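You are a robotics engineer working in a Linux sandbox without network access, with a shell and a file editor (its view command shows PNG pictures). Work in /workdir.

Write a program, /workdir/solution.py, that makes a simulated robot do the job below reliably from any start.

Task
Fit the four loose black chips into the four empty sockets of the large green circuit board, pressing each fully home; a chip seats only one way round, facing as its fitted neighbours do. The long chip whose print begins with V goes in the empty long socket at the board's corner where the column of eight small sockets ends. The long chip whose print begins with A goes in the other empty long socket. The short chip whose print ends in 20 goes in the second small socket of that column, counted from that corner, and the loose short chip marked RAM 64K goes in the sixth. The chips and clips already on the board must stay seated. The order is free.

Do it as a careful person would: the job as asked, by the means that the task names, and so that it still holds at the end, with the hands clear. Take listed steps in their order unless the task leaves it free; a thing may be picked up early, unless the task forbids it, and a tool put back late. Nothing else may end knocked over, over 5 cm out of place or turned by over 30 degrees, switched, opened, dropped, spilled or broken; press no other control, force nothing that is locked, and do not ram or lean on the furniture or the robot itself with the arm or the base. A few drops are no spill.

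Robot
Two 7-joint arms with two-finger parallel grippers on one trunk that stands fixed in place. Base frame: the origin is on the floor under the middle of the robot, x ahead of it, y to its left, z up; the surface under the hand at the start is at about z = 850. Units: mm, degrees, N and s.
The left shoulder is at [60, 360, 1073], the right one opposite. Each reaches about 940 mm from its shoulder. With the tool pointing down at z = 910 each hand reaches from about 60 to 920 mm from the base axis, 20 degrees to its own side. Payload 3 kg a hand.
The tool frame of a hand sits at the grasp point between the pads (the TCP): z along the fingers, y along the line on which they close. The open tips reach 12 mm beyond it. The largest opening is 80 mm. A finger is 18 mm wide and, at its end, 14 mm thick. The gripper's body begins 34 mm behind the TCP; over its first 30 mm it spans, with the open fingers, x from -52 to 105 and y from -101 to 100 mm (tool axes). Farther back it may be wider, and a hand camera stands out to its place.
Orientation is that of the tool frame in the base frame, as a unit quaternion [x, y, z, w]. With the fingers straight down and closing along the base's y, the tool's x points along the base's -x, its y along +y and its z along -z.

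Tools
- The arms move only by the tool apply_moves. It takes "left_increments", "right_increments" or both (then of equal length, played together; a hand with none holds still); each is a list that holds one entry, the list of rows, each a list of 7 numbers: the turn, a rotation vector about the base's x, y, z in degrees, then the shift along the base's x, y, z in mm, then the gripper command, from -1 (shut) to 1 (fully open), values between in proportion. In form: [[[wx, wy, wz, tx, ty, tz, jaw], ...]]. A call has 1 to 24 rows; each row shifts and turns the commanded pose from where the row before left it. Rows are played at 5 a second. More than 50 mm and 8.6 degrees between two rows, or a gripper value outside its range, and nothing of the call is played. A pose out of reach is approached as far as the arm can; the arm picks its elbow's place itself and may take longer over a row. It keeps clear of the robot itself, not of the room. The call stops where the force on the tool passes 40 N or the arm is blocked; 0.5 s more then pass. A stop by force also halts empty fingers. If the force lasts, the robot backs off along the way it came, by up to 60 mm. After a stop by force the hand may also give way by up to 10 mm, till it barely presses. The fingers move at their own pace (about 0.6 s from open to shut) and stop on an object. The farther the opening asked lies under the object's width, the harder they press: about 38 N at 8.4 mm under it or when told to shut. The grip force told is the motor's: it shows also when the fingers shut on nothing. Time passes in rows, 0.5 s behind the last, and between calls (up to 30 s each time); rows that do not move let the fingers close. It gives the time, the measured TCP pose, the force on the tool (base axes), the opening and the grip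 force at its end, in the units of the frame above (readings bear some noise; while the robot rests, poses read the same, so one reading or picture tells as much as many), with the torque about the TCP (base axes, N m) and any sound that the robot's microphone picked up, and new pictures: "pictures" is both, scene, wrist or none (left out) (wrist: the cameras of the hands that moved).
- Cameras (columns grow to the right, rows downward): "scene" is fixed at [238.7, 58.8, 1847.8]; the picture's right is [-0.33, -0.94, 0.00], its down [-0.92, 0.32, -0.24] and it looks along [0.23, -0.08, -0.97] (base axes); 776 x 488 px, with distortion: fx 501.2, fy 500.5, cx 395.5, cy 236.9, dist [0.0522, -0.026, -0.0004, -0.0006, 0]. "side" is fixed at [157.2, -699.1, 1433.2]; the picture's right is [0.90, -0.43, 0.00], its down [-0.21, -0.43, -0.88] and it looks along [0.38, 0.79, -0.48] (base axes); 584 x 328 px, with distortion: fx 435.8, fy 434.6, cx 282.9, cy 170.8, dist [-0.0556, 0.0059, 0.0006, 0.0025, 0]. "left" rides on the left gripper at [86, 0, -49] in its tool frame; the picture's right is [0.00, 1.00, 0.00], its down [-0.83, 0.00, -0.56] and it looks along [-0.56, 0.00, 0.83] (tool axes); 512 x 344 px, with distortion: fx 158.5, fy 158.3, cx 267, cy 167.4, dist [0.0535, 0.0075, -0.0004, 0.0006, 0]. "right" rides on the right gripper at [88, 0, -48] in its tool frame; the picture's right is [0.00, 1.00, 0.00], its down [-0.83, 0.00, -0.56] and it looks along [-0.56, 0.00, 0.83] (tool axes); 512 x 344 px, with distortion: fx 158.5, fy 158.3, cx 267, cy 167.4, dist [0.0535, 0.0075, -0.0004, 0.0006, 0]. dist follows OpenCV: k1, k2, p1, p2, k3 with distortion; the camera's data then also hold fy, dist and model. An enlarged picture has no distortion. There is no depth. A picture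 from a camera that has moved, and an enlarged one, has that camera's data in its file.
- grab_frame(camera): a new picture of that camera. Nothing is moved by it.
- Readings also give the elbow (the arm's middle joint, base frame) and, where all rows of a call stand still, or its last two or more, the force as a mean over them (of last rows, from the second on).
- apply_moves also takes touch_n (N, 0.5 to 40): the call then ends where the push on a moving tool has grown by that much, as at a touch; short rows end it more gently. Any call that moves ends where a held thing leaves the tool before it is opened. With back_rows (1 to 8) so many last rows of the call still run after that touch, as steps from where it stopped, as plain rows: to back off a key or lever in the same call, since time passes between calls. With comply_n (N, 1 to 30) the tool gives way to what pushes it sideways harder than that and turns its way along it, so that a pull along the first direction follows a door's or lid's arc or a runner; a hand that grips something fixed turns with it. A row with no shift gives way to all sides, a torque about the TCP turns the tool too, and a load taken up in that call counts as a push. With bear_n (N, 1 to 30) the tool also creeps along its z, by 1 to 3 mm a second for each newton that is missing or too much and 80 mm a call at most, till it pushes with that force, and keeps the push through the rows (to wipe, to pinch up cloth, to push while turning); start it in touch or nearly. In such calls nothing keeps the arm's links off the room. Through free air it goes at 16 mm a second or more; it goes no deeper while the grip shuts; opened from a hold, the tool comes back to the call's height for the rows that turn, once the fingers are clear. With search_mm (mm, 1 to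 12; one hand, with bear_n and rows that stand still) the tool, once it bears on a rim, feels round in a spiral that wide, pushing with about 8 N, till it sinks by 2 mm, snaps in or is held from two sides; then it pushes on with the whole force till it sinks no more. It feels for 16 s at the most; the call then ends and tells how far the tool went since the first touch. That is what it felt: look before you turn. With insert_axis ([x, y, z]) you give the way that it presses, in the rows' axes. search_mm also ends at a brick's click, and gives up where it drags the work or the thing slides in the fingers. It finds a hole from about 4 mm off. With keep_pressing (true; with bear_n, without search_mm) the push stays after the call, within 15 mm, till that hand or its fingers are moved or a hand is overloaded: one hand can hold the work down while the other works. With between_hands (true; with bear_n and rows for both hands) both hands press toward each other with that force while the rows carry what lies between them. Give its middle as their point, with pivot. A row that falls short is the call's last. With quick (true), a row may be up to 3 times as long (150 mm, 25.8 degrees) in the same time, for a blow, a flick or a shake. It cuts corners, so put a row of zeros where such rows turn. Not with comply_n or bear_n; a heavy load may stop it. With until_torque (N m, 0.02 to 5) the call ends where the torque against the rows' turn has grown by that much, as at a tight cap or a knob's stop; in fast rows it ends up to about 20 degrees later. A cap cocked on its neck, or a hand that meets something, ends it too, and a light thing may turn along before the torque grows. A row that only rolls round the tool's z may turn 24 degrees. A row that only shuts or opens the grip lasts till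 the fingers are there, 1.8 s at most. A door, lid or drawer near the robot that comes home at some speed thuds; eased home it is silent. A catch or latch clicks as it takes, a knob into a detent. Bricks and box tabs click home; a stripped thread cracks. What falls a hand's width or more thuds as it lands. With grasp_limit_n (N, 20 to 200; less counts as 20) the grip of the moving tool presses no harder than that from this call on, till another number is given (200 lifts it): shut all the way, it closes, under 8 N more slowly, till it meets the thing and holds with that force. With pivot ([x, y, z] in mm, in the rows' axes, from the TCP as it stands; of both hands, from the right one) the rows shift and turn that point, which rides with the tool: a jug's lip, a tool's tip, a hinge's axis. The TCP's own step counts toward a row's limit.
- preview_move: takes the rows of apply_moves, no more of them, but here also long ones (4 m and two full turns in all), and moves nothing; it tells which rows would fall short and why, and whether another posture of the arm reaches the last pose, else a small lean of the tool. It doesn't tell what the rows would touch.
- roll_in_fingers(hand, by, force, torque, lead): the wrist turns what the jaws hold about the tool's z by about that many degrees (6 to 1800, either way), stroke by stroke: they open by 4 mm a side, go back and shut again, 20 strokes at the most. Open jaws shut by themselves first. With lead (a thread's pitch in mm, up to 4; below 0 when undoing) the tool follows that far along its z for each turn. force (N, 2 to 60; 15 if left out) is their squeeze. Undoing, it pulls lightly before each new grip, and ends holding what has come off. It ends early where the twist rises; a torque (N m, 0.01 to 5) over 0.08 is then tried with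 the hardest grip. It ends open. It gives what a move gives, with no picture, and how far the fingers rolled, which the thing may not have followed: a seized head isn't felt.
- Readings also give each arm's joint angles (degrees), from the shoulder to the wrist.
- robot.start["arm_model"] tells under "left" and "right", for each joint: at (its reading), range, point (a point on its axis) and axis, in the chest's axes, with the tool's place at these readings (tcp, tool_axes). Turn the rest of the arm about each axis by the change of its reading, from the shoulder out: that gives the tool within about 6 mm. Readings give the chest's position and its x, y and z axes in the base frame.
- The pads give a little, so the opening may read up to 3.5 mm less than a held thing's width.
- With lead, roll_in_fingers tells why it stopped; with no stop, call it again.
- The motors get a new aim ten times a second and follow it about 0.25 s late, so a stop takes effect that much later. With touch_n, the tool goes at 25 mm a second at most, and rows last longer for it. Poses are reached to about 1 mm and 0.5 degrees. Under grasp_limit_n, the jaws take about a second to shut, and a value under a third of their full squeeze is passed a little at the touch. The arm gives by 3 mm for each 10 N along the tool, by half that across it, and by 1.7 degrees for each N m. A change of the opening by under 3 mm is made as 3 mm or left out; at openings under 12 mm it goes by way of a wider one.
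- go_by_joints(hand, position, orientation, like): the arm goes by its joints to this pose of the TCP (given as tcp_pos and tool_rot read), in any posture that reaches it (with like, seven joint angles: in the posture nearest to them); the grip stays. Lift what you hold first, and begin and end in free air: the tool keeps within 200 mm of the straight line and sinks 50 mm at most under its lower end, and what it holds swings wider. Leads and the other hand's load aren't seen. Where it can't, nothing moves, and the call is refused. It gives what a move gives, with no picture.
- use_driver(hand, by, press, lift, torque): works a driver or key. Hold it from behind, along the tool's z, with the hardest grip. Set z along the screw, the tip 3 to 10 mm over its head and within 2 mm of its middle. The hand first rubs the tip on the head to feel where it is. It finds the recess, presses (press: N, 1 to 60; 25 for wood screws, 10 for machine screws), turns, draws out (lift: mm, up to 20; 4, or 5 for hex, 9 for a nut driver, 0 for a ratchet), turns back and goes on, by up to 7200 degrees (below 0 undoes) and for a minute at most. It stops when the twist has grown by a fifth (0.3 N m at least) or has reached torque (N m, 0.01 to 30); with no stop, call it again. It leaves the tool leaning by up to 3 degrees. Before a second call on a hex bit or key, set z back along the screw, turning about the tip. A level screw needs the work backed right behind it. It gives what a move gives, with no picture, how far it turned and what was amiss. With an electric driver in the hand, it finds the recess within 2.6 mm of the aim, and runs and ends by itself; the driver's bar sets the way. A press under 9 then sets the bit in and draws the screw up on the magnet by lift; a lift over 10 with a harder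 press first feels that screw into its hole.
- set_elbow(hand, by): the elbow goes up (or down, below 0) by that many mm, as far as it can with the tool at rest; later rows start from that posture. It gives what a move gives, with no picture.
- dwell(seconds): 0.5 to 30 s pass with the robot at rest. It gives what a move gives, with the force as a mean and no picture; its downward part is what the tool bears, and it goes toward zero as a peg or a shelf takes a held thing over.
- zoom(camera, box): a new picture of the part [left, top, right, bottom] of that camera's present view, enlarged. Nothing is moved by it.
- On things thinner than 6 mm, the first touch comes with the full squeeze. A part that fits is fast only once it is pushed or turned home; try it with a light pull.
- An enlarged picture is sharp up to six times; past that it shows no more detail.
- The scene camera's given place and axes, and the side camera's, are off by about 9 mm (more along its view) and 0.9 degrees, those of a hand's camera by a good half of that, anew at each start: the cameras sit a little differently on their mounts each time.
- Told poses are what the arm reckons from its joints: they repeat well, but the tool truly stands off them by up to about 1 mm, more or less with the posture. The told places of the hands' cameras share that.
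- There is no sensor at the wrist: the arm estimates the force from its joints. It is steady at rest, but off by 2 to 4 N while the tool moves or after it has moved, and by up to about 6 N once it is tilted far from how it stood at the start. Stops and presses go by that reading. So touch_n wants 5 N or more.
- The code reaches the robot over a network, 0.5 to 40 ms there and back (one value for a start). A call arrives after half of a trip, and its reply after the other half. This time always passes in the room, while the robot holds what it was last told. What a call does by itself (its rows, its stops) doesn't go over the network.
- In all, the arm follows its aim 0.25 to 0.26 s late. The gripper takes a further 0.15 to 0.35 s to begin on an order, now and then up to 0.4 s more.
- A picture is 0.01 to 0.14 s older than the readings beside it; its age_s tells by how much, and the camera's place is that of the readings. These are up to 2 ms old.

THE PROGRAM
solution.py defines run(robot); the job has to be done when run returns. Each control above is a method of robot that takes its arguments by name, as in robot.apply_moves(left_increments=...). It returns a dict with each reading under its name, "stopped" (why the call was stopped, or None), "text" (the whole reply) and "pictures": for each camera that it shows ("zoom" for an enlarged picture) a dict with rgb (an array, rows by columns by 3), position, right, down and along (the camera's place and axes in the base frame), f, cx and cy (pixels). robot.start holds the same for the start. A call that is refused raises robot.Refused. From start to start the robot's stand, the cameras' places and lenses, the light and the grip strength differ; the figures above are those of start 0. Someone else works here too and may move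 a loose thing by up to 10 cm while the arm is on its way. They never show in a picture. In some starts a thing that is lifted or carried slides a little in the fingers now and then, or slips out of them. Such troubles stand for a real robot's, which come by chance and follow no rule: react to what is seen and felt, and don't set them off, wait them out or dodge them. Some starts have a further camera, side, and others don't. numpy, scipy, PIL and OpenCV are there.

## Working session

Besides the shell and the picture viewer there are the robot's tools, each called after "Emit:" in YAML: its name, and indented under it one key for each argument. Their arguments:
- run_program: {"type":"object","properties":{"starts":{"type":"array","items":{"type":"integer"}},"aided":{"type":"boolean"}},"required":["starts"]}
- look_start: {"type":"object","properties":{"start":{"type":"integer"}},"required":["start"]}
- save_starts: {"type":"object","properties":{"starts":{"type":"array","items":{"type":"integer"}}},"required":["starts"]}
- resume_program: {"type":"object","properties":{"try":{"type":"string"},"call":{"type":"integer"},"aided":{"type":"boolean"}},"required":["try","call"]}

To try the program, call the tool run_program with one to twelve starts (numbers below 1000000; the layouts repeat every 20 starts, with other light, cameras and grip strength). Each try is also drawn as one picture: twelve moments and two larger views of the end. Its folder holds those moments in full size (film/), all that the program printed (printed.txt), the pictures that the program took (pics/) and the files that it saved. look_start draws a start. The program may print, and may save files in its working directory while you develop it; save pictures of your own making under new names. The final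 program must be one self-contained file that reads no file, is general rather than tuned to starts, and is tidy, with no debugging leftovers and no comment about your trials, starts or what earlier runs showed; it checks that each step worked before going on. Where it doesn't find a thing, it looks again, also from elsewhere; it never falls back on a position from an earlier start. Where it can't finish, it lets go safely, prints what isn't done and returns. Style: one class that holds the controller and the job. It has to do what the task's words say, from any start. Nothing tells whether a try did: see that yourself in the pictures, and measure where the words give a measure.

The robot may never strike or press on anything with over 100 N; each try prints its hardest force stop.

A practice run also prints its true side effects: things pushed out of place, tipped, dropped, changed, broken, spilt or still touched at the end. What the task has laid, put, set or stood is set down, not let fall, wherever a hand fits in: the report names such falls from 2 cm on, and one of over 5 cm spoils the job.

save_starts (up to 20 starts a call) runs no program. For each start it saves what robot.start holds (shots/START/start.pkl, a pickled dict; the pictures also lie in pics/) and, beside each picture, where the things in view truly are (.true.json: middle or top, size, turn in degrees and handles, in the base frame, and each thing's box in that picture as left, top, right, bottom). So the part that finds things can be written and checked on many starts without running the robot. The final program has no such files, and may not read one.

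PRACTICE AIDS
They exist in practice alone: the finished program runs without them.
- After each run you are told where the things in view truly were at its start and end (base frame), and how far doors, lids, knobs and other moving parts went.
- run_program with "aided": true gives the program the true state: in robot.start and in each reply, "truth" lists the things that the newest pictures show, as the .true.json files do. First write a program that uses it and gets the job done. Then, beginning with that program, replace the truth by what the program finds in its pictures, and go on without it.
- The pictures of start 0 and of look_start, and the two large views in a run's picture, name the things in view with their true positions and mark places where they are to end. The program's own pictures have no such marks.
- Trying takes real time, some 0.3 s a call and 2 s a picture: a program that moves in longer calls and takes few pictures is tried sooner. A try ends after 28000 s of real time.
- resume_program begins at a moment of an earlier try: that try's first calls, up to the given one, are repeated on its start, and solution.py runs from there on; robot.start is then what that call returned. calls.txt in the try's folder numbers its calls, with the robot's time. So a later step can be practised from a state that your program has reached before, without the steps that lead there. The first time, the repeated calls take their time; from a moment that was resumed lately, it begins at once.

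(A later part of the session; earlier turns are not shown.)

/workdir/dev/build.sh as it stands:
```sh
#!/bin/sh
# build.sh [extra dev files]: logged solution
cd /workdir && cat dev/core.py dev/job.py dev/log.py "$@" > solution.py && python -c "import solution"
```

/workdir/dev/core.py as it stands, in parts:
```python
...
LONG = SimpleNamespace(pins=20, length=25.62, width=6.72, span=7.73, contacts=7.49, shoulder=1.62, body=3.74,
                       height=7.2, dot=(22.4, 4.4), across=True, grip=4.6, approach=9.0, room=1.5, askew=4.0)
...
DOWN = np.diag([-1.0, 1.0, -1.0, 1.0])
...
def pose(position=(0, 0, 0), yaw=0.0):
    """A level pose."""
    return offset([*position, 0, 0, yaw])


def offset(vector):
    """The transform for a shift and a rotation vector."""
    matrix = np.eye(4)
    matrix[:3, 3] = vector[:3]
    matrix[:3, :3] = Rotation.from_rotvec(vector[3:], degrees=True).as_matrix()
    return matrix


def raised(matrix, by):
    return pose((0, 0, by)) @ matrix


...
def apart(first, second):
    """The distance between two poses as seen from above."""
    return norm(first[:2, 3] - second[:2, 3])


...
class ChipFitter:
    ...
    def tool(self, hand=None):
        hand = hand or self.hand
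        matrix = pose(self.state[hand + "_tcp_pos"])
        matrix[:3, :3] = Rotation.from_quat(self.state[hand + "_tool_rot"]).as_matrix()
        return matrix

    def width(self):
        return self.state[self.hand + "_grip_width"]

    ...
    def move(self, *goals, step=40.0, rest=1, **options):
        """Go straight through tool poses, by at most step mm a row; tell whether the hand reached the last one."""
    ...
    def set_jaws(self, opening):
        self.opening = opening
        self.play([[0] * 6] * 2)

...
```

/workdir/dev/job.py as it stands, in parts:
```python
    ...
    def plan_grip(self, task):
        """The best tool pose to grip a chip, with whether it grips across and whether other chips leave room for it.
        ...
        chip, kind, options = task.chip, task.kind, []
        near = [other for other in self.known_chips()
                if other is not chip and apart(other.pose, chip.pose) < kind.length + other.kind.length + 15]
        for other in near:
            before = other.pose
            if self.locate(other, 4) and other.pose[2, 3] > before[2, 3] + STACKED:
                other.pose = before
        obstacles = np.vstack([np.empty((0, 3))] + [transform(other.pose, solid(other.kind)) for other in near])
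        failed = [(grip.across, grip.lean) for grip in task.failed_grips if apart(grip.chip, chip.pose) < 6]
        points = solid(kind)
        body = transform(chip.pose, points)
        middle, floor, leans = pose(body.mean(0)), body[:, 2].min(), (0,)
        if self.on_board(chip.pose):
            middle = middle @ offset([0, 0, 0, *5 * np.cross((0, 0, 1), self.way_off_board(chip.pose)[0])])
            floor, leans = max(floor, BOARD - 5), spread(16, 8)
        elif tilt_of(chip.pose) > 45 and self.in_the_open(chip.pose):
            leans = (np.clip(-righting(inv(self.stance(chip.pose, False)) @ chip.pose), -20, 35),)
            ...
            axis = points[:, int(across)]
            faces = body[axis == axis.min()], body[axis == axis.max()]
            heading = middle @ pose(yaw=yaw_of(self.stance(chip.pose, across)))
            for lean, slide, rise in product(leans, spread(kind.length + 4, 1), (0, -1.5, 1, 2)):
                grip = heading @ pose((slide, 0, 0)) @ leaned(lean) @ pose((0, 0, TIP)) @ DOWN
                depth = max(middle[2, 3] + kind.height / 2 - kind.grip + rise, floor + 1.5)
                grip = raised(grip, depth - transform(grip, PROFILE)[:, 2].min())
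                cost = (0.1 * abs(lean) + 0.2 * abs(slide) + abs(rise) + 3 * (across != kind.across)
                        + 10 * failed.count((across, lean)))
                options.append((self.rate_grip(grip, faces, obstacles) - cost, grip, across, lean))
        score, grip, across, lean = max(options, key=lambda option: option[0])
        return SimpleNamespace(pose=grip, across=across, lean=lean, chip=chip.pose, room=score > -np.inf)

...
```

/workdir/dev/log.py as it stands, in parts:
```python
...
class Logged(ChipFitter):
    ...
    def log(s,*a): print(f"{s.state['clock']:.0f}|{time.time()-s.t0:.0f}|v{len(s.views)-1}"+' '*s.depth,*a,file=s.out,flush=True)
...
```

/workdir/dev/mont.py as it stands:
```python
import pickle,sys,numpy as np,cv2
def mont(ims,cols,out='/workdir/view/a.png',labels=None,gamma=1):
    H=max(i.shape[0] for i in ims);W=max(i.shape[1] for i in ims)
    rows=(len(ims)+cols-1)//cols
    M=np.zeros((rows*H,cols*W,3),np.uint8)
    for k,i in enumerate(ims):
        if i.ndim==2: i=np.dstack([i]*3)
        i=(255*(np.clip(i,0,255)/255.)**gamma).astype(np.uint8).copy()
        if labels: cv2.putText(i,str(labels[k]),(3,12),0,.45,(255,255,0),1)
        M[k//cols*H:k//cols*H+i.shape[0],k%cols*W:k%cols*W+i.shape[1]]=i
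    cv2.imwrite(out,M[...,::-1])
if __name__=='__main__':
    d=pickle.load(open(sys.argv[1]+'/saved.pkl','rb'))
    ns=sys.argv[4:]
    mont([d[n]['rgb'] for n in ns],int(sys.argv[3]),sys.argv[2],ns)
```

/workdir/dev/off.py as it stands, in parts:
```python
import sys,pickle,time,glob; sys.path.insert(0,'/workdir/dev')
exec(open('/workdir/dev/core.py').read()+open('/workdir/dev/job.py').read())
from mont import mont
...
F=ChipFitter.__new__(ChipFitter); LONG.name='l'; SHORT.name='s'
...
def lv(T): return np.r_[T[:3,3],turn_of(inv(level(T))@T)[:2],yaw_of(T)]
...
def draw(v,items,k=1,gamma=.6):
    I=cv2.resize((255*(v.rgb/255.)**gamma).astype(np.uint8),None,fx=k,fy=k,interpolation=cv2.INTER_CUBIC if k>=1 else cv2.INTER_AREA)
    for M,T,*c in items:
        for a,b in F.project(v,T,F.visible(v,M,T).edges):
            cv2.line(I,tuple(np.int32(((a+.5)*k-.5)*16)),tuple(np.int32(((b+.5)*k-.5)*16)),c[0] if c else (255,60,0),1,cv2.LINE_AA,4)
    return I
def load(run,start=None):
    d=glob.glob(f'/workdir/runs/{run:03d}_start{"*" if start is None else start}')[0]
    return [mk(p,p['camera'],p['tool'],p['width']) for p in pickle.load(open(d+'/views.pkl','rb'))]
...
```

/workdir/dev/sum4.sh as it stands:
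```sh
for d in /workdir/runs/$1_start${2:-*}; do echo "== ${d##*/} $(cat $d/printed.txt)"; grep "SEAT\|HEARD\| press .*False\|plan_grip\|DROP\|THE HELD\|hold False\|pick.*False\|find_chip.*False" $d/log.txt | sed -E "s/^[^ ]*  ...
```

Emit:
run_program:
  starts: [112,113,115,116,118,119]
  aided: true

```text
start 112: the program ran to its end; ended at 746 s after 586 calls; force stops 0; side effects: none; picture: runs/026_start112/film.png
truly, at the start (base frame, mm): circuit board middle [643.0, -116.0, 865.0], turned -90.0 degrees; tester socket lever middle [535.0, 289.0, 901.0], turned to 0.0 degrees (shut 0.0, open 85.0); test key middle [542.0, 230.0, 878.0], slid to -0.0 (shut 0.0, open 2.0); block battery middle [620.0, 269.0, 888.0], turned -90.0 degrees; memory chip tester middle [568.0, 260.0, 872.0], turned -90.0 degrees; block battery middle [602.0, 336.0, 858.0], turned -6.0 degrees; eraser timer dial middle [674.0, 338.0, 884.0], turned to 0.0 degrees (shut 0.0, open 270.0); windowed chip middle [541.0, 378.0, 859.0], turned -87.0 degrees; eraser start key middle [682.0, 384.0, 909.0], slid to -0.0 (shut 0.0, open 2.0); windowed chip middle [503.0, 378.0, 859.0], turned -92.0 degrees; chip tray middle [522.0, 400.0, 854.0], turned -90.0 degrees; processor chip middle [572.0, -126.0, 861.0], turned -90.0 degrees; ultraviolet eraser middle [741.0, 384.0, 889.0], turned -90.0 degrees; sound chip middle [400.0, -100.0, 854.0], turned -90.0 degrees; spare memory chip middle [420.0, 100.0, 853.0], turned -90.0 degrees; display chip middle [572.0, -63.0, 861.0], turned -90.0 degrees
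truly, at the end (base frame, mm): circuit board middle [644.0, -116.0, 865.0], turned -90.0 degrees; windowed chip middle [503.0, 378.0, 859.0], turned -92.0 degrees; red test probe middle [484.0, -466.0, 856.0], turned -90.0 degrees; tester socket lever middle [535.0, 289.0, 901.0], turned to 0.0 degrees (shut 0.0, open 85.0); red banana plug middle [516.0, -445.0, 855.0], turned 63.0 degrees; chip tray middle [522.0, 400.0, 854.0], turned -90.0 degrees; windowed chip middle [541.0, 378.0, 859.0], turned -87.0 degrees; black test probe middle [556.0, -466.0, 856.0], turned -90.0 degrees; black banana plug middle [588.0, -445.0, 855.0], turned 82.0 degrees; flux brush middle [492.0, 600.0, 860.0], turned -86.0 degrees; block battery middle [602.0, 336.0, 858.0], turned -6.0 degrees; eraser start key middle [682.0, 384.0, 909.0], slid to -0.0 (shut 0.0, open 2.0); cartridge middle [609.0, 523.0, 860.0], turned -85.0 degrees; test key middle [542.0, 230.0, 878.0], slid to -0.0 (shut 0.0, open 2.0); memory chip tester middle [568.0, 260.0, 872.0], turned -90.0 degrees; block battery middle [620.0, 269.0, 888.0], turned -90.0 degrees
truly, parts that move: tester socket lever turns from 0 (shut) to 85 (open) degrees: 0 at the start, 0 to 0 on the way, 0 at the end; test key slides from 0 (shut) to 2 (open) mm: -0 at the start, -0 to -0 on the way, -0 at the end; eraser timer dial turns from 0 (shut) to 270 (open) degrees: 0 at the start, 0 to 0 on the way, 0 at the end; eraser start key slides from 0 (shut) to 2 (open) mm: -0 at the start, -0 to -0 on the way, -0 at the end; channel switch slides from 0 (shut) to 4 (open) mm: 0 at the start, 0 to 0 on the way, 0 at the end; colour trimmer turns from 0 (shut) to 240 (open) degrees: 40 at the start, 40 to 40 on the way, 40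 at the end; board power switch turns from 0 (shut) to 22 (open) degrees: -0 at the start, -0 to -0 on the way, -0 at the end; multimeter dial turns from 0 (shut) to 150 (open) degrees: -0 at the start, -0 to -0 on the way, -0 at the end

start 113: the program ran to its end; ended at 698 s after 548 calls; force stops 0; side effects: none; picture: runs/026_start113/film.png
truly, at the start (base frame, mm): circuit board middle [693.0, -116.0, 865.0], turned -90.0 degrees; tester socket lever middle [585.0, 290.0, 901.0], turned to 0.0 degrees (shut 0.0, open 85.0); test key middle [592.0, 230.0, 878.0], slid to -0.0 (shut 0.0, open 2.0); block battery middle [670.0, 270.0, 888.0], turned -90.0 degrees; memory chip tester middle [618.0, 260.0, 872.0], turned -90.0 degrees; eraser timer dial middle [724.0, 338.0, 884.0], turned to 0.0 degrees (shut 0.0, open 270.0); block battery middle [652.0, 336.0, 858.0], turned -6.0 degrees; colour trimmer middle [633.0, 45.0, 860.0], turned to 40.0 degrees (shut 0.0, open 240.0); U16 memory chip middle [654.0, 36.0, 861.0], turned -90.0 degrees; eraser start key middle [732.0, 384.0, 909.0], slid to -0.0 (shut 0.0, open 2.0); U14 memory chip middle [679.0, 36.0, 861.0], turned -90.0 degrees; U13 memory chip middle [692.0, 36.0, 861.0], turned -90.0 degrees; U12 memory chip middle [705.0, 36.0, 861.0], turned -90.0 degrees; windowed chip middle [591.0, 378.0, 859.0], turned -87.0 degrees; spare memory chip middle [470.0, 100.0, 853.0], turned -90.0 degrees; U10 memory chip middle [732.0, 36.0, 861.0], turned -90.0 degrees
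truly, at the end (base frame, mm): circuit board middle [694.0, -116.0, 865.0], turned -90.0 degrees; red test probe middle [534.0, -466.0, 856.0], turned -90.0 degrees; windowed chip middle [553.0, 378.0, 859.0], turned -92.0 degrees; red banana plug middle [566.0, -445.0, 855.0], turned 63.0 degrees; tester socket lever middle [585.0, 290.0, 901.0], turned to 0.0 degrees (shut 0.0, open 85.0); chip tray middle [572.0, 400.0, 854.0], turned -90.0 degrees; windowed chip middle [591.0, 378.0, 859.0], turned -87.0 degrees; black test probe middle [606.0, -466.0, 856.0], turned -90.0 degrees; flux brush middle [542.0, 600.0, 860.0], turned -86.0 degrees; black banana plug middle [638.0, -445.0, 855.0], turned 82.0 degrees; test key middle [592.0, 230.0, 878.0], slid to -0.0 (shut 0.0, open 2.0); block battery middle [652.0, 336.0, 858.0], turned -6.0 degrees; memory chip tester middle [618.0, 260.0, 872.0], turned -90.0 degrees; cartridge middle [659.0, 523.0, 860.0], turned -85.0 degrees; block battery middle [670.0, 270.0, 888.0], turned -90.0 degrees; eraser start key middle [732.0, 384.0, 909.0], slid to -0.0 (shut 0.0, open 2.0)
truly, parts that move: tester socket lever turns from 0 (shut) to 85 (open) degrees: 0 at the start, 0 to 0 on the way, 0 at the end; test key slides from 0 (shut) to 2 (open) mm: -0 at the start, -0 to -0 on the way, -0 at the end; eraser timer dial turns from 0 (shut) to 270 (open) degrees: 0 at the start, 0 to 0 on the way, 0 at the end; colour trimmer turns from 0 (shut) to 240 (open) degrees: 40 at the start, 40 to 40 on the way, 40 at the end; eraser start key slides from 0 (shut) to 2 (open) mm: -0 at the start, -0 to -0 on the way, -0 at the end; channel switch slides from 0 (shut) to 4 (open) mm: 0 at the start, 0 to 0 on the way, 0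 at the end; board power switch turns from 0 (shut) to 22 (open) degrees: -0 at the start, -0 to -0 on the way, -0 at the end

start 115: the program ran to its end; ended at 549 s after 405 calls; force stops 0; side effects: none; picture: runs/026_start115/film.png
truly, at the start (base frame, mm): circuit board middle [693.0, -116.0, 865.0], turned -90.0 degrees; tester socket lever middle [585.0, 289.0, 901.0], turned to 0.0 degrees (shut 0.0, open 85.0); block battery middle [670.0, 269.0, 888.0], turned -90.0 degrees; test key middle [592.0, 230.0, 878.0], slid to -0.0 (shut 0.0, open 2.0); memory chip tester middle [618.0, 260.0, 872.0], turned -90.0 degrees; eraser timer dial middle [724.0, 338.0, 884.0], turned to 0.0 degrees (shut 0.0, open 270.0); block battery middle [652.0, 336.0, 858.0], turned -6.0 degrees; eraser start key middle [732.0, 384.0, 909.0], slid to -0.0 (shut 0.0, open 2.0); colour trimmer middle [633.0, 44.0, 860.0], turned to 40.0 degrees (shut 0.0, open 240.0); U16 memory chip middle [654.0, 36.0, 861.0], turned -90.0 degrees; windowed chip middle [591.0, 378.0, 859.0], turned -87.0 degrees; U14 memory chip middle [679.0, 36.0, 861.0], turned -90.0 degrees; U13 memory chip middle [692.0, 36.0, 861.0], turned -90.0 degrees; sound chip middle [450.0, -100.0, 854.0], turned -90.0 degrees; jumper clip middle [811.0, 178.0, 855.0], turned -90.0 degrees; U12 memory chip middle [705.0, 36.0, 861.0], turned -90.0 degrees
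truly, at the end (base frame, mm): circuit board middle [694.0, -117.0, 865.0], turned -90.0 degrees; red test probe middle [534.0, -466.0, 856.0], turned -90.0 degrees; windowed chip middle [553.0, 378.0, 859.0], turned -92.0 degrees; red banana plug middle [566.0, -445.0, 855.0], turned 63.0 degrees; tester socket lever middle [585.0, 289.0, 901.0], turned to 0.0 degrees (shut 0.0, open 85.0); chip tray middle [572.0, 400.0, 854.0], turned -90.0 degrees; windowed chip middle [591.0, 378.0, 859.0], turned -87.0 degrees; black test probe middle [606.0, -466.0, 856.0], turned -90.0 degrees; flux brush middle [542.0, 600.0, 860.0], turned -86.0 degrees; black banana plug middle [638.0, -445.0, 855.0], turned 82.0 degrees; test key middle [592.0, 230.0, 878.0], slid to -0.0 (shut 0.0, open 2.0); block battery middle [652.0, 336.0, 858.0], turned -6.0 degrees; memory chip tester middle [618.0, 260.0, 872.0], turned -90.0 degrees; cartridge middle [659.0, 523.0, 860.0], turned -85.0 degrees; block battery middle [670.0, 269.0, 888.0], turned -90.0 degrees; eraser start key middle [732.0, 384.0, 909.0], slid to -0.0 (shut 0.0, open 2.0)
truly, parts that move: tester socket lever turns from 0 (shut) to 85 (open) degrees: 0 at the start, 0 to 0 on the way, 0 at the end; test key slides from 0 (shut) to 2 (open) mm: -0 at the start, -0 to -0 on the way, -0 at the end; eraser timer dial turns from 0 (shut) to 270 (open) degrees: 0 at the start, 0 to 0 on the way, 0 at the end; eraser start key slides from 0 (shut) to 2 (open) mm: -0 at the start, -0 to -0 on the way, -0 at the end; colour trimmer turns from 0 (shut) to 240 (open) degrees: 40 at the start, 40 to 40 on the way, 40 at the end; channel switch slides from 0 (shut) to 4 (open) mm: 0 at the start, 0 to 0 on the way, 0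 at the end; board power switch turns from 0 (shut) to 22 (open) degrees: -0 at the start, -0 to -0 on the way, -0 at the end

start 116: the program ran to its end; ended at 832 s after 620 calls; force stops 0; side effects: none; picture: runs/026_start116/film.png
truly, at the start (base frame, mm): circuit board middle [693.0, -116.0, 865.0], turned -90.0 degrees; test key middle [592.0, 230.0, 878.0], slid to -0.0 (shut 0.0, open 2.0); block battery middle [670.0, 269.0, 888.0], turned -90.0 degrees; memory chip tester middle [618.0, 260.0, 872.0], turned -90.0 degrees; eraser timer dial middle [724.0, 338.0, 884.0], turned to 0.0 degrees (shut 0.0, open 270.0); block battery middle [652.0, 336.0, 858.0], turned -6.0 degrees; eraser start key middle [732.0, 384.0, 909.0], slid to -0.0 (shut 0.0, open 2.0); processor chip middle [622.0, -126.0, 861.0], turned -90.0 degrees; colour trimmer middle [633.0, 44.0, 860.0], turned to 40.0 degrees (shut 0.0, open 240.0); windowed chip middle [591.0, 378.0, 859.0], turned -87.0 degrees; U16 memory chip middle [654.0, 36.0, 861.0], turned -90.0 degrees; windowed chip middle [553.0, 378.0, 859.0], turned -92.0 degrees; sound chip middle [450.0, -100.0, 854.0], turned -90.0 degrees; red banana plug middle [566.0, -445.0, 855.0], turned 63.0 degrees; U14 memory chip middle [679.0, 36.0, 861.0], turned -90.0 degrees; spare memory chip middle [470.0, 100.0, 853.0], turned -90.0 degrees
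truly, at the end (base frame, mm): circuit board middle [694.0, -117.0, 865.0], turned -90.0 degrees; red test probe middle [534.0, -466.0, 856.0], turned -90.0 degrees; windowed chip middle [553.0, 378.0, 859.0], turned -92.0 degrees; red banana plug middle [566.0, -445.0, 855.0], turned 63.0 degrees; chip tray middle [572.0, 400.0, 854.0], turned -90.0 degrees; windowed chip middle [591.0, 378.0, 859.0], turned -87.0 degrees; black test probe middle [606.0, -466.0, 856.0], turned -90.0 degrees; flux brush middle [542.0, 600.0, 860.0], turned -86.0 degrees; black banana plug middle [638.0, -445.0, 855.0], turned 82.0 degrees; test key middle [592.0, 230.0, 878.0], slid to -0.0 (shut 0.0, open 2.0); block battery middle [652.0, 336.0, 858.0], turned -6.0 degrees; memory chip tester middle [618.0, 260.0, 872.0], turned -90.0 degrees; cartridge middle [659.0, 523.0, 860.0], turned -85.0 degrees; block battery middle [670.0, 269.0, 888.0], turned -90.0 degrees; eraser start key middle [732.0, 384.0, 909.0], slid to -0.0 (shut 0.0, open 2.0); brass wool tip cleaner middle [695.0, -472.0, 864.0], turned -90.0 degrees
truly, parts that move: test key slides from 0 (shut) to 2 (open) mm: -0 at the start, -0 to -0 on the way, -0 at the end; eraser timer dial turns from 0 (shut) to 270 (open) degrees: 0 at the start, 0 to 0 on the way, 0 at the end; eraser start key slides from 0 (shut) to 2 (open) mm: -0 at the start, -0 to -0 on the way, -0 at the end; colour trimmer turns from 0 (shut) to 240 (open) degrees: 40 at the start, 40 to 40 on the way, 40 at the end; tester socket lever turns from 0 (shut) to 85 (open) degrees: 0 at the start, 0 to 0 on the way, 0 at the end; channel switch slides from 0 (shut) to 4 (open) mm: 0 at the start, 0 to 0 on the way, 0 at the end; board power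 switch turns from 0 (shut) to 22 (open) degrees: -0 at the start, -0 to -0 on the way, -0 at the end

start 118: the program ran to its end; ended at 695 s after 516 calls; force stops 0; side effects: none; picture: runs/026_start118/film.png
truly, at the start (base frame, mm): circuit board middle [693.0, -116.0, 865.0], turned -90.0 degrees; tester socket lever middle [585.0, 289.0, 901.0], turned to 0.0 degrees (shut 0.0, open 85.0); test key middle [592.0, 230.0, 878.0], slid to -0.0 (shut 0.0, open 2.0); block battery middle [670.0, 269.0, 888.0], turned -90.0 degrees; memory chip tester middle [618.0, 260.0, 872.0], turned -90.0 degrees; windowed chip middle [553.0, 378.0, 859.0], turned -92.0 degrees; windowed chip middle [591.0, 378.0, 859.0], turned -87.0 degrees; block battery middle [652.0, 336.0, 858.0], turned -6.0 degrees; chip tray middle [572.0, 400.0, 854.0], turned -90.0 degrees; processor chip middle [622.0, -126.0, 861.0], turned -90.0 degrees; eraser timer dial middle [724.0, 338.0, 884.0], turned to 0.0 degrees (shut 0.0, open 270.0); eraser start key middle [732.0, 384.0, 909.0], slid to -0.0 (shut 0.0, open 2.0); red banana plug middle [566.0, -445.0, 855.0], turned 63.0 degrees; black banana plug middle [638.0, -445.0, 855.0], turned 82.0 degrees; display chip middle [622.0, -63.0, 861.0], turned -90.0 degrees; spare memory chip middle [470.0, 100.0, 853.0], turned -90.0 degrees
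truly, at the end (base frame, mm): circuit board middle [694.0, -117.0, 865.0], turned -90.0 degrees; red test probe middle [534.0, -466.0, 856.0], turned -90.0 degrees; windowed chip middle [553.0, 378.0, 859.0], turned -92.0 degrees; red banana plug middle [566.0, -445.0, 855.0], turned 63.0 degrees; tester socket lever middle [585.0, 289.0, 901.0], turned to 0.0 degrees (shut 0.0, open 85.0); chip tray middle [572.0, 400.0, 854.0], turned -90.0 degrees; windowed chip middle [591.0, 378.0, 859.0], turned -87.0 degrees; black test probe middle [606.0, -466.0, 856.0], turned -90.0 degrees; flux brush middle [542.0, 600.0, 860.0], turned -86.0 degrees; black banana plug middle [638.0, -445.0, 855.0], turned 82.0 degrees; test key middle [592.0, 230.0, 878.0], slid to -0.0 (shut 0.0, open 2.0); block battery middle [652.0, 336.0, 858.0], turned -6.0 degrees; memory chip tester middle [618.0, 260.0, 872.0], turned -90.0 degrees; cartridge middle [659.0, 523.0, 860.0], turned -85.0 degrees; block battery middle [670.0, 269.0, 888.0], turned -90.0 degrees; eraser start key middle [732.0, 384.0, 909.0], slid to -0.0 (shut 0.0, open 2.0)
truly, parts that move: tester socket lever turns from 0 (shut) to 85 (open) degrees: 0 at the start, 0 to 0 on the way, 0 at the end; test key slides from 0 (shut) to 2 (open) mm: -0 at the start, -0 to -0 on the way, -0 at the end; eraser timer dial turns from 0 (shut) to 270 (open) degrees: 0 at the start, 0 to 0 on the way, 0 at the end; eraser start key slides from 0 (shut) to 2 (open) mm: -0 at the start, -0 to -0 on the way, -0 at the end; channel switch slides from 0 (shut) to 4 (open) mm: 0 at the start, 0 to 0 on the way, 0 at the end; colour trimmer turns from 0 (shut) to 240 (open) degrees: 40 at the start, 40 to 40 on the way, 40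 at the end; board power switch turns from 0 (shut) to 22 (open) degrees: -0 at the start, -0 to -0 on the way, -0 at the end
Not done: the chip marked "A" is not seated in its socket.

start 119: the program ran to its end; ended at 551 s after 430 calls; force stops 0; side effects: none; picture: runs/026_start119/film.png
truly, at the start (base frame, mm): circuit board middle [693.0, -116.0, 865.0], turned -90.0 degrees; tester socket lever middle [585.0, 289.0, 901.0], turned to 0.0 degrees (shut 0.0, open 85.0); block battery middle [670.0, 269.0, 888.0], turned -90.0 degrees; test key middle [592.0, 230.0, 878.0], slid to -0.0 (shut 0.0, open 2.0); memory chip tester middle [618.0, 260.0, 872.0], turned -90.0 degrees; processor chip middle [622.0, -126.0, 861.0], turned -90.0 degrees; eraser timer dial middle [724.0, 338.0, 884.0], turned to 0.0 degrees (shut 0.0, open 270.0); eraser start key middle [732.0, 384.0, 909.0], slid to -0.0 (shut 0.0, open 2.0); block battery middle [652.0, 336.0, 858.0], turned -6.0 degrees; windowed chip middle [591.0, 378.0, 859.0], turned -87.0 degrees; windowed chip middle [553.0, 378.0, 859.0], turned -92.0 degrees; red crocodile clip middle [712.0, -58.0, 886.0], turned -90.0 degrees; display chip middle [622.0, -63.0, 861.0], turned -90.0 degrees; chip tray middle [572.0, 400.0, 854.0], turned -90.0 degrees; silicone work mat middle [738.0, -112.0, 852.0], turned -91.0 degrees; ultraviolet eraser middle [791.0, 384.0, 889.0], turned -90.0 degrees
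truly, at the end (base frame, mm): circuit board middle [695.0, -117.0, 865.0], turned -90.0 degrees; red test probe middle [534.0, -466.0, 856.0], turned -90.0 degrees; windowed chip middle [553.0, 378.0, 859.0], turned -92.0 degrees; red banana plug middle [566.0, -445.0, 855.0], turned 63.0 degrees; tester socket lever middle [585.0, 289.0, 901.0], turned to 0.0 degrees (shut 0.0, open 85.0); chip tray middle [572.0, 400.0, 854.0], turned -90.0 degrees; windowed chip middle [591.0, 378.0, 859.0], turned -87.0 degrees; black test probe middle [606.0, -466.0, 856.0], turned -90.0 degrees; flux brush middle [542.0, 600.0, 860.0], turned -86.0 degrees; black banana plug middle [638.0, -445.0, 855.0], turned 82.0 degrees; test key middle [592.0, 230.0, 878.0], slid to -0.0 (shut 0.0, open 2.0); block battery middle [652.0, 336.0, 858.0], turned -6.0 degrees; memory chip tester middle [618.0, 260.0, 872.0], turned -90.0 degrees; cartridge middle [659.0, 523.0, 860.0], turned -85.0 degrees; block battery middle [670.0, 269.0, 888.0], turned -90.0 degrees; eraser start key middle [732.0, 384.0, 909.0], slid to -0.0 (shut 0.0, open 2.0)
truly, parts that move: tester socket lever turns from 0 (shut) to 85 (open) degrees: 0 at the start, 0 to 0 on the way, 0 at the end; test key slides from 0 (shut) to 2 (open) mm: -0 at the start, -0 to -0 on the way, -0 at the end; eraser timer dial turns from 0 (shut) to 270 (open) degrees: 0 at the start, 0 to 0 on the way, 0 at the end; eraser start key slides from 0 (shut) to 2 (open) mm: -0 at the start, -0 to -0 on the way, -0 at the end; channel switch slides from 0 (shut) to 4 (open) mm: 0 at the start, 0 to 0 on the way, 0 at the end; colour trimmer turns from 0 (shut) to 240 (open) degrees: 40 at the start, 40 to 40 on the way, 40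 at the end; board power switch turns from 0 (shut) to 22 (open) degrees: -0 at the start, -0 to -0 on the way, -0 at the end; multimeter dial turns from 0 (shut) to 150 (open) degrees: -0 at the start, -0 to -0 on the way, -0 at the end
```

```bash
cd /workdir; sh dev/sum4.sh 026 | sed -E 's/ (True|False) \[([^ ]*) ([^ ]*) [^]]*\]/(\2 \3)/g; s/[0-9]+  snap/snap/g'; awk '/DROP A/{f=1} f' runs/026_start118/log.txt | grep "DROP\|plan_grip\|possible_poses\|new_patches.*= \[\|identify\| pick " | head -14 | cut -c1-230
```

```text
== 026_start112 
G(400,-1)t1 T0;>> DROP V(-0.3 26.9);G(544,0)t1 T0;G(400,-1)t1 T0;SEAT V(0.2 -0.1 1.5);snap;G(420,100)t1 F0;>> DROP 20(17.2 0.1);G(618,56)t0 T0;G(421,93)t1 F0;SEAT 20(-0.1 -0.6 0.1);snap;G(350,60)t0 F0;>> DROP 64K(6.9 0.4);G(670,42)t1 F0;NOPICK;G(670,42)t1 T8;G(350,44)t0 F0;SEAT 64K(0.2 0.6 0.8);snap;G(399,-101)t1 T0;LEFT;G(418,-117)t1 T0;>> DROP A(-1.4 58.1);G(547,-197)t2 T0;LEFT;G(503,-186)t4 T0;hold(0.2 0.1) q0.84;G(419,-116)t1 T0;SEAT A(-0.9 0.2 -0.3);snap;
== 026_start113 
G(450,-0)t1 T0;>> DROP V(1.3 8.0);G(611,2)t3 T0;G(450,0)t1 T0;SEAT V(1.0 -0.4 0.4);snap;G(470,100)t0 F0;>> DROP 20(8.2 0.0);G(667,44)t1 T8;G(471,89)t1 F0;SEAT 20(0.1 -0.1 0;snap;G(400,59)t1 F0;LEFT;G(530,90)t1 F0;>> DROP 64K(11.2 -0.7);G(720,48)t7 T8;G(400,52)t0 F0;LEFT;G(400,66)t1 F0;LEFT;G(570,90)t2 F0;SEAT 64K(0.1 0.2 0.1);snap;G(450,-100)t0 T0;>> DROP A(0.1 62.5);G(593,-194)t5 T0;G(449,-99)t0 T0;SEAT A(-0.5 -0.4 0.5);snap;
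== 026_start115 
G(450,-0)t1 T0;>> DROP V(-4.4 30.8);G(588,-3)t11 T0;G(449,-2)t1 T0;SEAT V(0.1 -0.2 0.1);snap;G(470,100)t1 F0;>> DROP 20(1.3 -0.1);SEAT 20(1.7 -0.2 -0.1);snap;G(400,60)t1 F0;>> DROP 64K(14.4 -0.2);G(719,56)t3 T0;G(401,51)t1 F0;SEAT 64K(0.1 -0.2 0.3);snap;G(449,-100)t0 T0;>> DROP A(-1.8 21.6);G(631,-196)t8 T0;G(450,-98)t0 T0;SEAT A(-0.4 -0.3 -0.1);snap;
== 026_start116 
G(450,-0)t1 T0;>> DROP V(4.0 31.9);G(585,4)t7 T0;G(451,0)t1 T0;LEFT;G(483,0)t1 T0;SEAT V(1.3 -0.2 0.3);snap;G(470,100)t2 F0;LEFT;G(605,94)t1 F0;>> DROP 20(14.6 -0.2);G(666,57)t0 T0;G(471,98)t1 F0;SEAT 20(0.1 0.3 0.5);snap;G(400,60)t1 F0;>> DROP 64K(14.0 0.4);G(719,55)t4 T0;G(399,57)t0 F0;LEFT;G(565,92)t2 F0;SEAT 64K(1.3 0.7 3.1);snap;G(450,-99)t1 T0;>> DROP A(0.9 33.5);G(622,-192)t3 T0;G(450,-98)t1 T0;LEFT;G(595,-193)t3 T-8;G(449,-96)t1 T0;SEAT A(0.4 -0.6 0.9);snap;
== 026_start118 Not done: the chip marked "A" is not seated in its socket.
G(450,-0)t1 T0;>> DROP V(-0.4 27.7);G(594,0)t2 T0;G(450,-0)t1 T0;SEAT V(0.0 -0.5 0.4);snap;G(470,100)t1 F0;>> DROP 20(13.4 0.1);G(667,55)t4 T0;G(470,98)t1 F0;SEAT 20(0.6 0.2 -0.2);snap;G(400,59)t0 F0;>> DROP 64K(16.6 0.3);G(719,54)t4 T0;G(400,57)t0 F0;SEAT 64K(0.5 -0.4 0.3);snap;G(449,-100)t1 T0;>> DROP A(1.3 14.0);G(641,-183)t3 F0;NOPICK;G(641,-183)t4 F-8;NOPICK;G(641,-183)t4 F8;NOPICK;G(641,-183)t4 F16;NOPICK;G(641,-183)t4 F-16;NOPICK;
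== 026_start119 
G(449,-0)t1 T0;>> DROP V(3.0 29.1);G(597,5)t1 T0;G(449,-0)t1 T0;SEAT V(0.4 -0.2 -0.4);snap;G(470,100)t1 F0;>> DROP 20(12.2 0.3);G(667,48)t7 T8;G(469,92)t0 F0;SEAT 20(0.2 2.2 -1; snap;G(400,60)t0 F0;>> DROP 64K(1.3 -0.5);SEAT 64K(1.6 -0.8 -0;snap;G(449,-100)t1 T0;>> DROP A(-4.3 59.2);G(595,-197)t3 T0;G(448,-100)t1 T0;SEAT A(-1.1 -0.4 0.4);snap;
469|893|v114   >> DROP A True [1.3 14.0 16.9 0.1 -0.1 -3.4]
476|919|v115   new_patches [688.7 -103.8 862.0 0.0 0.0 0.0],view,L = [622.0 2.9 862.0 0.0 0.0 -86.4],[639.1 -183.7 862.0 0.0 0.0 88.9]
485|951|v117   possible_poses L,[639.1 -183.7 862.0 0.0 0.0 88.9],60,5 = [641.1 -182.6 863.9 -3.3 -0.5 88.1],[621.2 -192.1 861.4 0.0 0.1 -90.0]
510|975|v119   identify L[641.1 -182.6 863.9 -3.3 -0.5 88.1] = True
510|978|v121  plan_grip L[641.7 -183.3 864.4 -3.4 0.4 87.8] tilt 3 ('[640.8 -183.3 872.7 0.2 -5.0 -2.2]', False, 0.0)
517|986|v121  pick L[641.7 -183.3 864.4 -3.4 0.4 87.8] = False
520|1006|v122   new_patches [688.7 -103.8 862.0 0.0 0.0 0.0],view,L = [622.3 3.2 862.0 0.0 0.0 -87.1],[639.4 -183.7 862.0 0.0 0.0 89.0]
529|1036|v124   possible_poses L,[639.4 -183.7 862.0 0.0 0.0 89.0],60,5 = [641.2 -182.7 863.7 -3.4 -0.3 88.1]
553|1060|v126   identify L[641.2 -182.7 863.7 -3.4 -0.3 88.1] = True
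553|1063|v128  plan_grip L[641.5 -183.1 864.3 -3.5 0.4 88.1] tilt 4 ('[639.0 -183.0 873.6 0.2 -13.0 -1.9]', False, -8.0)
561|1071|v128  pick L[641.5 -183.1 864.3 -3.5 0.4 88.1] = False
564|1088|v129   new_patches [688.7 -103.8 862.0 0.0 0.0 0.0],view,L = [622.3 2.6 862.0 0.0 0.0 -88.0],[639.1 -183.4 862.0 0.0 0.0 89.8]
572|1117|v131   possible_poses L,[639.1 -183.4 862.0 0.0 0.0 89.8],60,5 = [641.5 -182.7 863.5 -3.4 -0.4 88.2]
596|1138|v133   identify L[641.5 -182.7 863.5 -3.4 -0.4 88.2] = True
```

```bash
cd /workdir; awk '/DROP A/{f=1} f' runs/026_start118/log.txt | grep -A5 "plan_grip" | grep -v " fit \|locate\|attempt\|^--" | cut -c1-170 | head -26; python - <<'E'
exec(open('dev/off.py').read())
vs=load(26,118)
mont([draw(vs[i],[]) for i in (116,117,118,120)],2)
E
```

```text
510|978|v121  plan_grip L[641.7 -183.3 864.4 -3.4 0.4 87.8] tilt 3 ('[640.8 -183.3 872.7 0.2 -5.0 -2.2]', False, 0.0)
516|984|v121   play r 17 [641.2 -183.9 886.6 0.6 -4.8 -2.2] F [0.9, 1.1, 1.5] w 59.1  
517|986|v121   play r 6 6 [640.9 -183.5 879.2 0.1 -5.4 -2.2] F [0.2, 1.5, 2.3] w 59.1 F CHANGED BY AS MUCH AS WAS AS 
517|986|v121  pick L[641.7 -183.3 864.4 -3.4 0.4 87.8] = False
520|990|v121   play r 11 [718.5 -104.3 1091.8 -0.0 15.2 -0.1] F [1.0, 0.4, 0.3] w 59.1  
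553|1063|v128  plan_grip L[641.5 -183.1 864.3 -3.5 0.4 88.1] tilt 4 ('[639.0 -183.0 873.6 0.2 -13.0 -1.9]', False, -8.0)
559|1068|v128   play r 18 [638.9 -183.3 887.3 0.6 -13.0 -2.1] F [-0.6, 1.1, 0.7] w 59.1  
561|1071|v128   play r 6 6 [639.2 -183.3 878.6 -0.0 -13.1 -1.8] F [0.1, -0.1, 1.8] w 59.1 F CHANGED BY AS MUCH AS WAS AS 
561|1071|v128  pick L[641.5 -183.1 864.3 -3.5 0.4 88.1] = False
564|1074|v128   play r 11 [718.9 -103.8 1091.6 0.2 15.1 -0.2] F [0.7, 0.9, 1.1] w 59.1  
596|1141|v135  plan_grip L[641.5 -183.1 864.4 -3.5 0.5 88.0] tilt 4 ('[642.4 -183.2 872.5 0.2 3.0 -2.0]', False, 8.0)
602|1145|v135   play r 17 [642.1 -182.9 885.8 -0.1 2.9 -2.1] F [0.5, 1.0, 1.4] w 59.1  
604|1147|v135   play r 6 6 [642.6 -182.7 879.5 -0.1 2.9 -2.1] F [0.0, 1.4, 1.5] w 59.1 F CHANGED BY AS MUCH AS WAS AS 
604|1147|v135  pick L[641.5 -183.1 864.4 -3.5 0.5 88.0] = False
606|1150|v135   play r 11 [718.7 -104.3 1091.9 0.3 14.9 -0.1] F [0.1, 0.2, -0.5] w 59.1  
640|1223|v142  plan_grip L[641.5 -183.2 864.5 -3.9 0.5 88.3] tilt 4 ('[644.1 -183.3 873.5 0.1 11.0 -1.7]', False, 16.0)
645|1228|v142   play r 18 [644.2 -183.5 887.6 0.2 11.1 -1.9] F [0.0, 0.6, -0.1] w 59.1  
647|1231|v142   play r 6 6 [644.5 -183.4 879.5 0.2 11.1 -1.9] F [-0.3, 1.2, 2.0] w 59.1 F CHANGED BY AS MUCH AS WAS AS 
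647|1231|v142  pick L[641.5 -183.2 864.5 -3.9 0.5 88.3] = False
650|1234|v142   play r 11 [718.4 -103.8 1091.6 -0.1 14.8 0.2] F [0.7, 0.4, 0.1] w 59.1  
683|1309|v149  plan_grip L[641.3 -183.3 864.7 -3.9 0.7 88.3] tilt 4 ('[640.1 -183.3 874.7 0.2 -21.0 -1.8]', False, -16.0)
690|1315|v149   play r 19 [639.9 -184.3 888.3 0.1 -21.0 -1.8] F [-0.2, 0.9, -0.1] w 59.1  
692|1318|v149   play r 6 6 [639.4 -183.6 879.1 -0.0 -21.0 -1.7] F [0.6, 1.0, 1.5] w 59.1 F CHANGED BY AS MUCH AS WAS AS 
692|1318|v149  pick L[641.3 -183.3 864.7 -3.9 0.7 88.3] = False
696|1323|v149 play r 15 [450.5 -420.2 1100.5 0.1 -0.3 -0.1] F [0.0, 1.2, -0.6] w 59.1  
```

View /workdir/view/a.png

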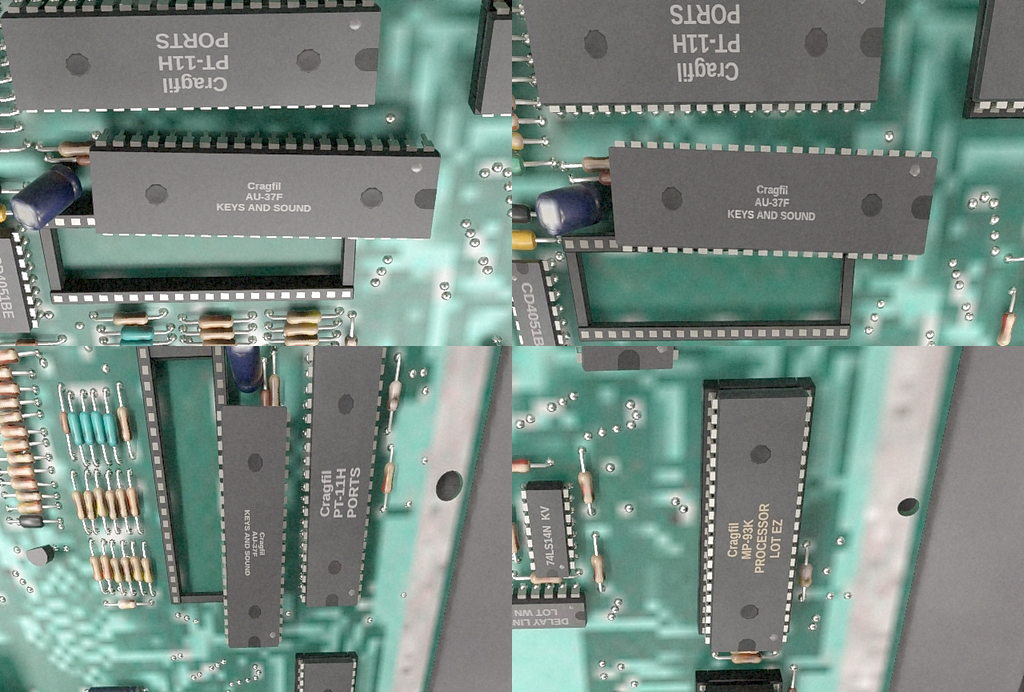

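```bash
cd /workdir; cat > dev/ed.py <<'E'
def sub(path,a,b):
    s=open(path).read(); assert s.count(a)==1,(a,s.count(a)); open(path,'w').write(s.replace(a,b))
C,J='/workdir/dev/core.py','/workdir/dev/job.py'
E
python - <<'E'
exec(open('dev/ed.py').read())
sub(J,'''        failed = [(grip.across, grip.lean) for grip in task.failed_grips if apart(grip.chip, chip.pose) < 6]''',
'''        failed = [grip for grip in task.failed_grips if apart(grip.chip, chip.pose) < 6]''')
sub(J,'''+ 10 * failed.count((across, lean)))''','''+ sum(12 if old.lean == lean else 6 for old in failed if old.across == across))''')
E
python - <<'E'
exec(open('/workdir/dev/off.py').read())
def P(x,y,z,r,p,yaw): return pose((x,y,z),yaw)@offset([0,0,0,r,p,0])
F.hand='right'; F.locate=lambda *a:None
F.board=SimpleNamespace(pose=pose((693,-116,862)),half=np.array([100,190]),parts=[SimpleNamespace(kind=LONG,empty=False,pose=P(621.2,-192.1,861.4,0,0,90))])
t=SimpleNamespace(kind=LONG,done=False,failed_grips=[],chip=SimpleNamespace(kind=LONG,pose=P(641.7,-183.3,864.4,-3.4,.4,87.8)))
F.tasks={'A':t}
for i in range(4):
    g=F.plan_grip(t); print(g.room,g.across,g.lean,lv(g.pose@DOWN)); t.failed_grips.append(g)
E
cat > dev/x12.py <<'E'
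class Dev(Logged):
    "long chips only, each dropped three times on the last leg"
    def work_on(s,t):
        if t.kind is LONG: super().work_on(t)
    def carry(s,chip,*goals,**k):
        t=s.cur
        if not hasattr(s,'rng'): s.rng=np.random.default_rng(int(abs(s.lens['scene']['position'][0])*1000)); s.dropped=[]
        if s.dropped.count(t.mark)<(3 if t.mark=='A' else 1) and 'over' in k:
            s.dropped.append(t.mark); rng=s.rng
            aside=(s.tool()-goals[0])[:3,3]*(1,1,0)
            super().carry(chip,pose(aside/norm(aside)*rng.uniform(3,24))@goals[0]); s.log('>> DROP',t.mark,False,lv(inv(t.socket.pose)@s.tool()@chip.hold))
            s.set_jaws(s.width()+12); s.move(raised(s.tool(),10)); s.set_jaws(0)
            return False
        return super().carry(chip,*goals,**k)
E
sh dev/build.sh dev/x12.py
cat > dev/sum5.sh <<'E'
sh /workdir/dev/sum4.sh $1 $2 | sed -E 's/(DROP [^ ]*) (True|False) \[([^ ]*) ([^ ]*) [^]]*\]/\1(\3 \4)/g; s/[0-9]+  snap/snap/g; s/Not done: the chip marked "([^"]*)" is not seated in its socket./NOT \1/'
E
```

```text
True False 0 [ 640.85 -183.33  872.72    0.19   -5.     -2.22]
True True 0 [ 641.89 -156.35  871.99   -5.     -0.19   87.8 ]
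True False -8 [ 639.17 -183.27  873.66    0.2   -13.     -2.25]
True True -8 [ 641.83 -158.05  873.08   -5.04   -8.16   88.5 ]
```

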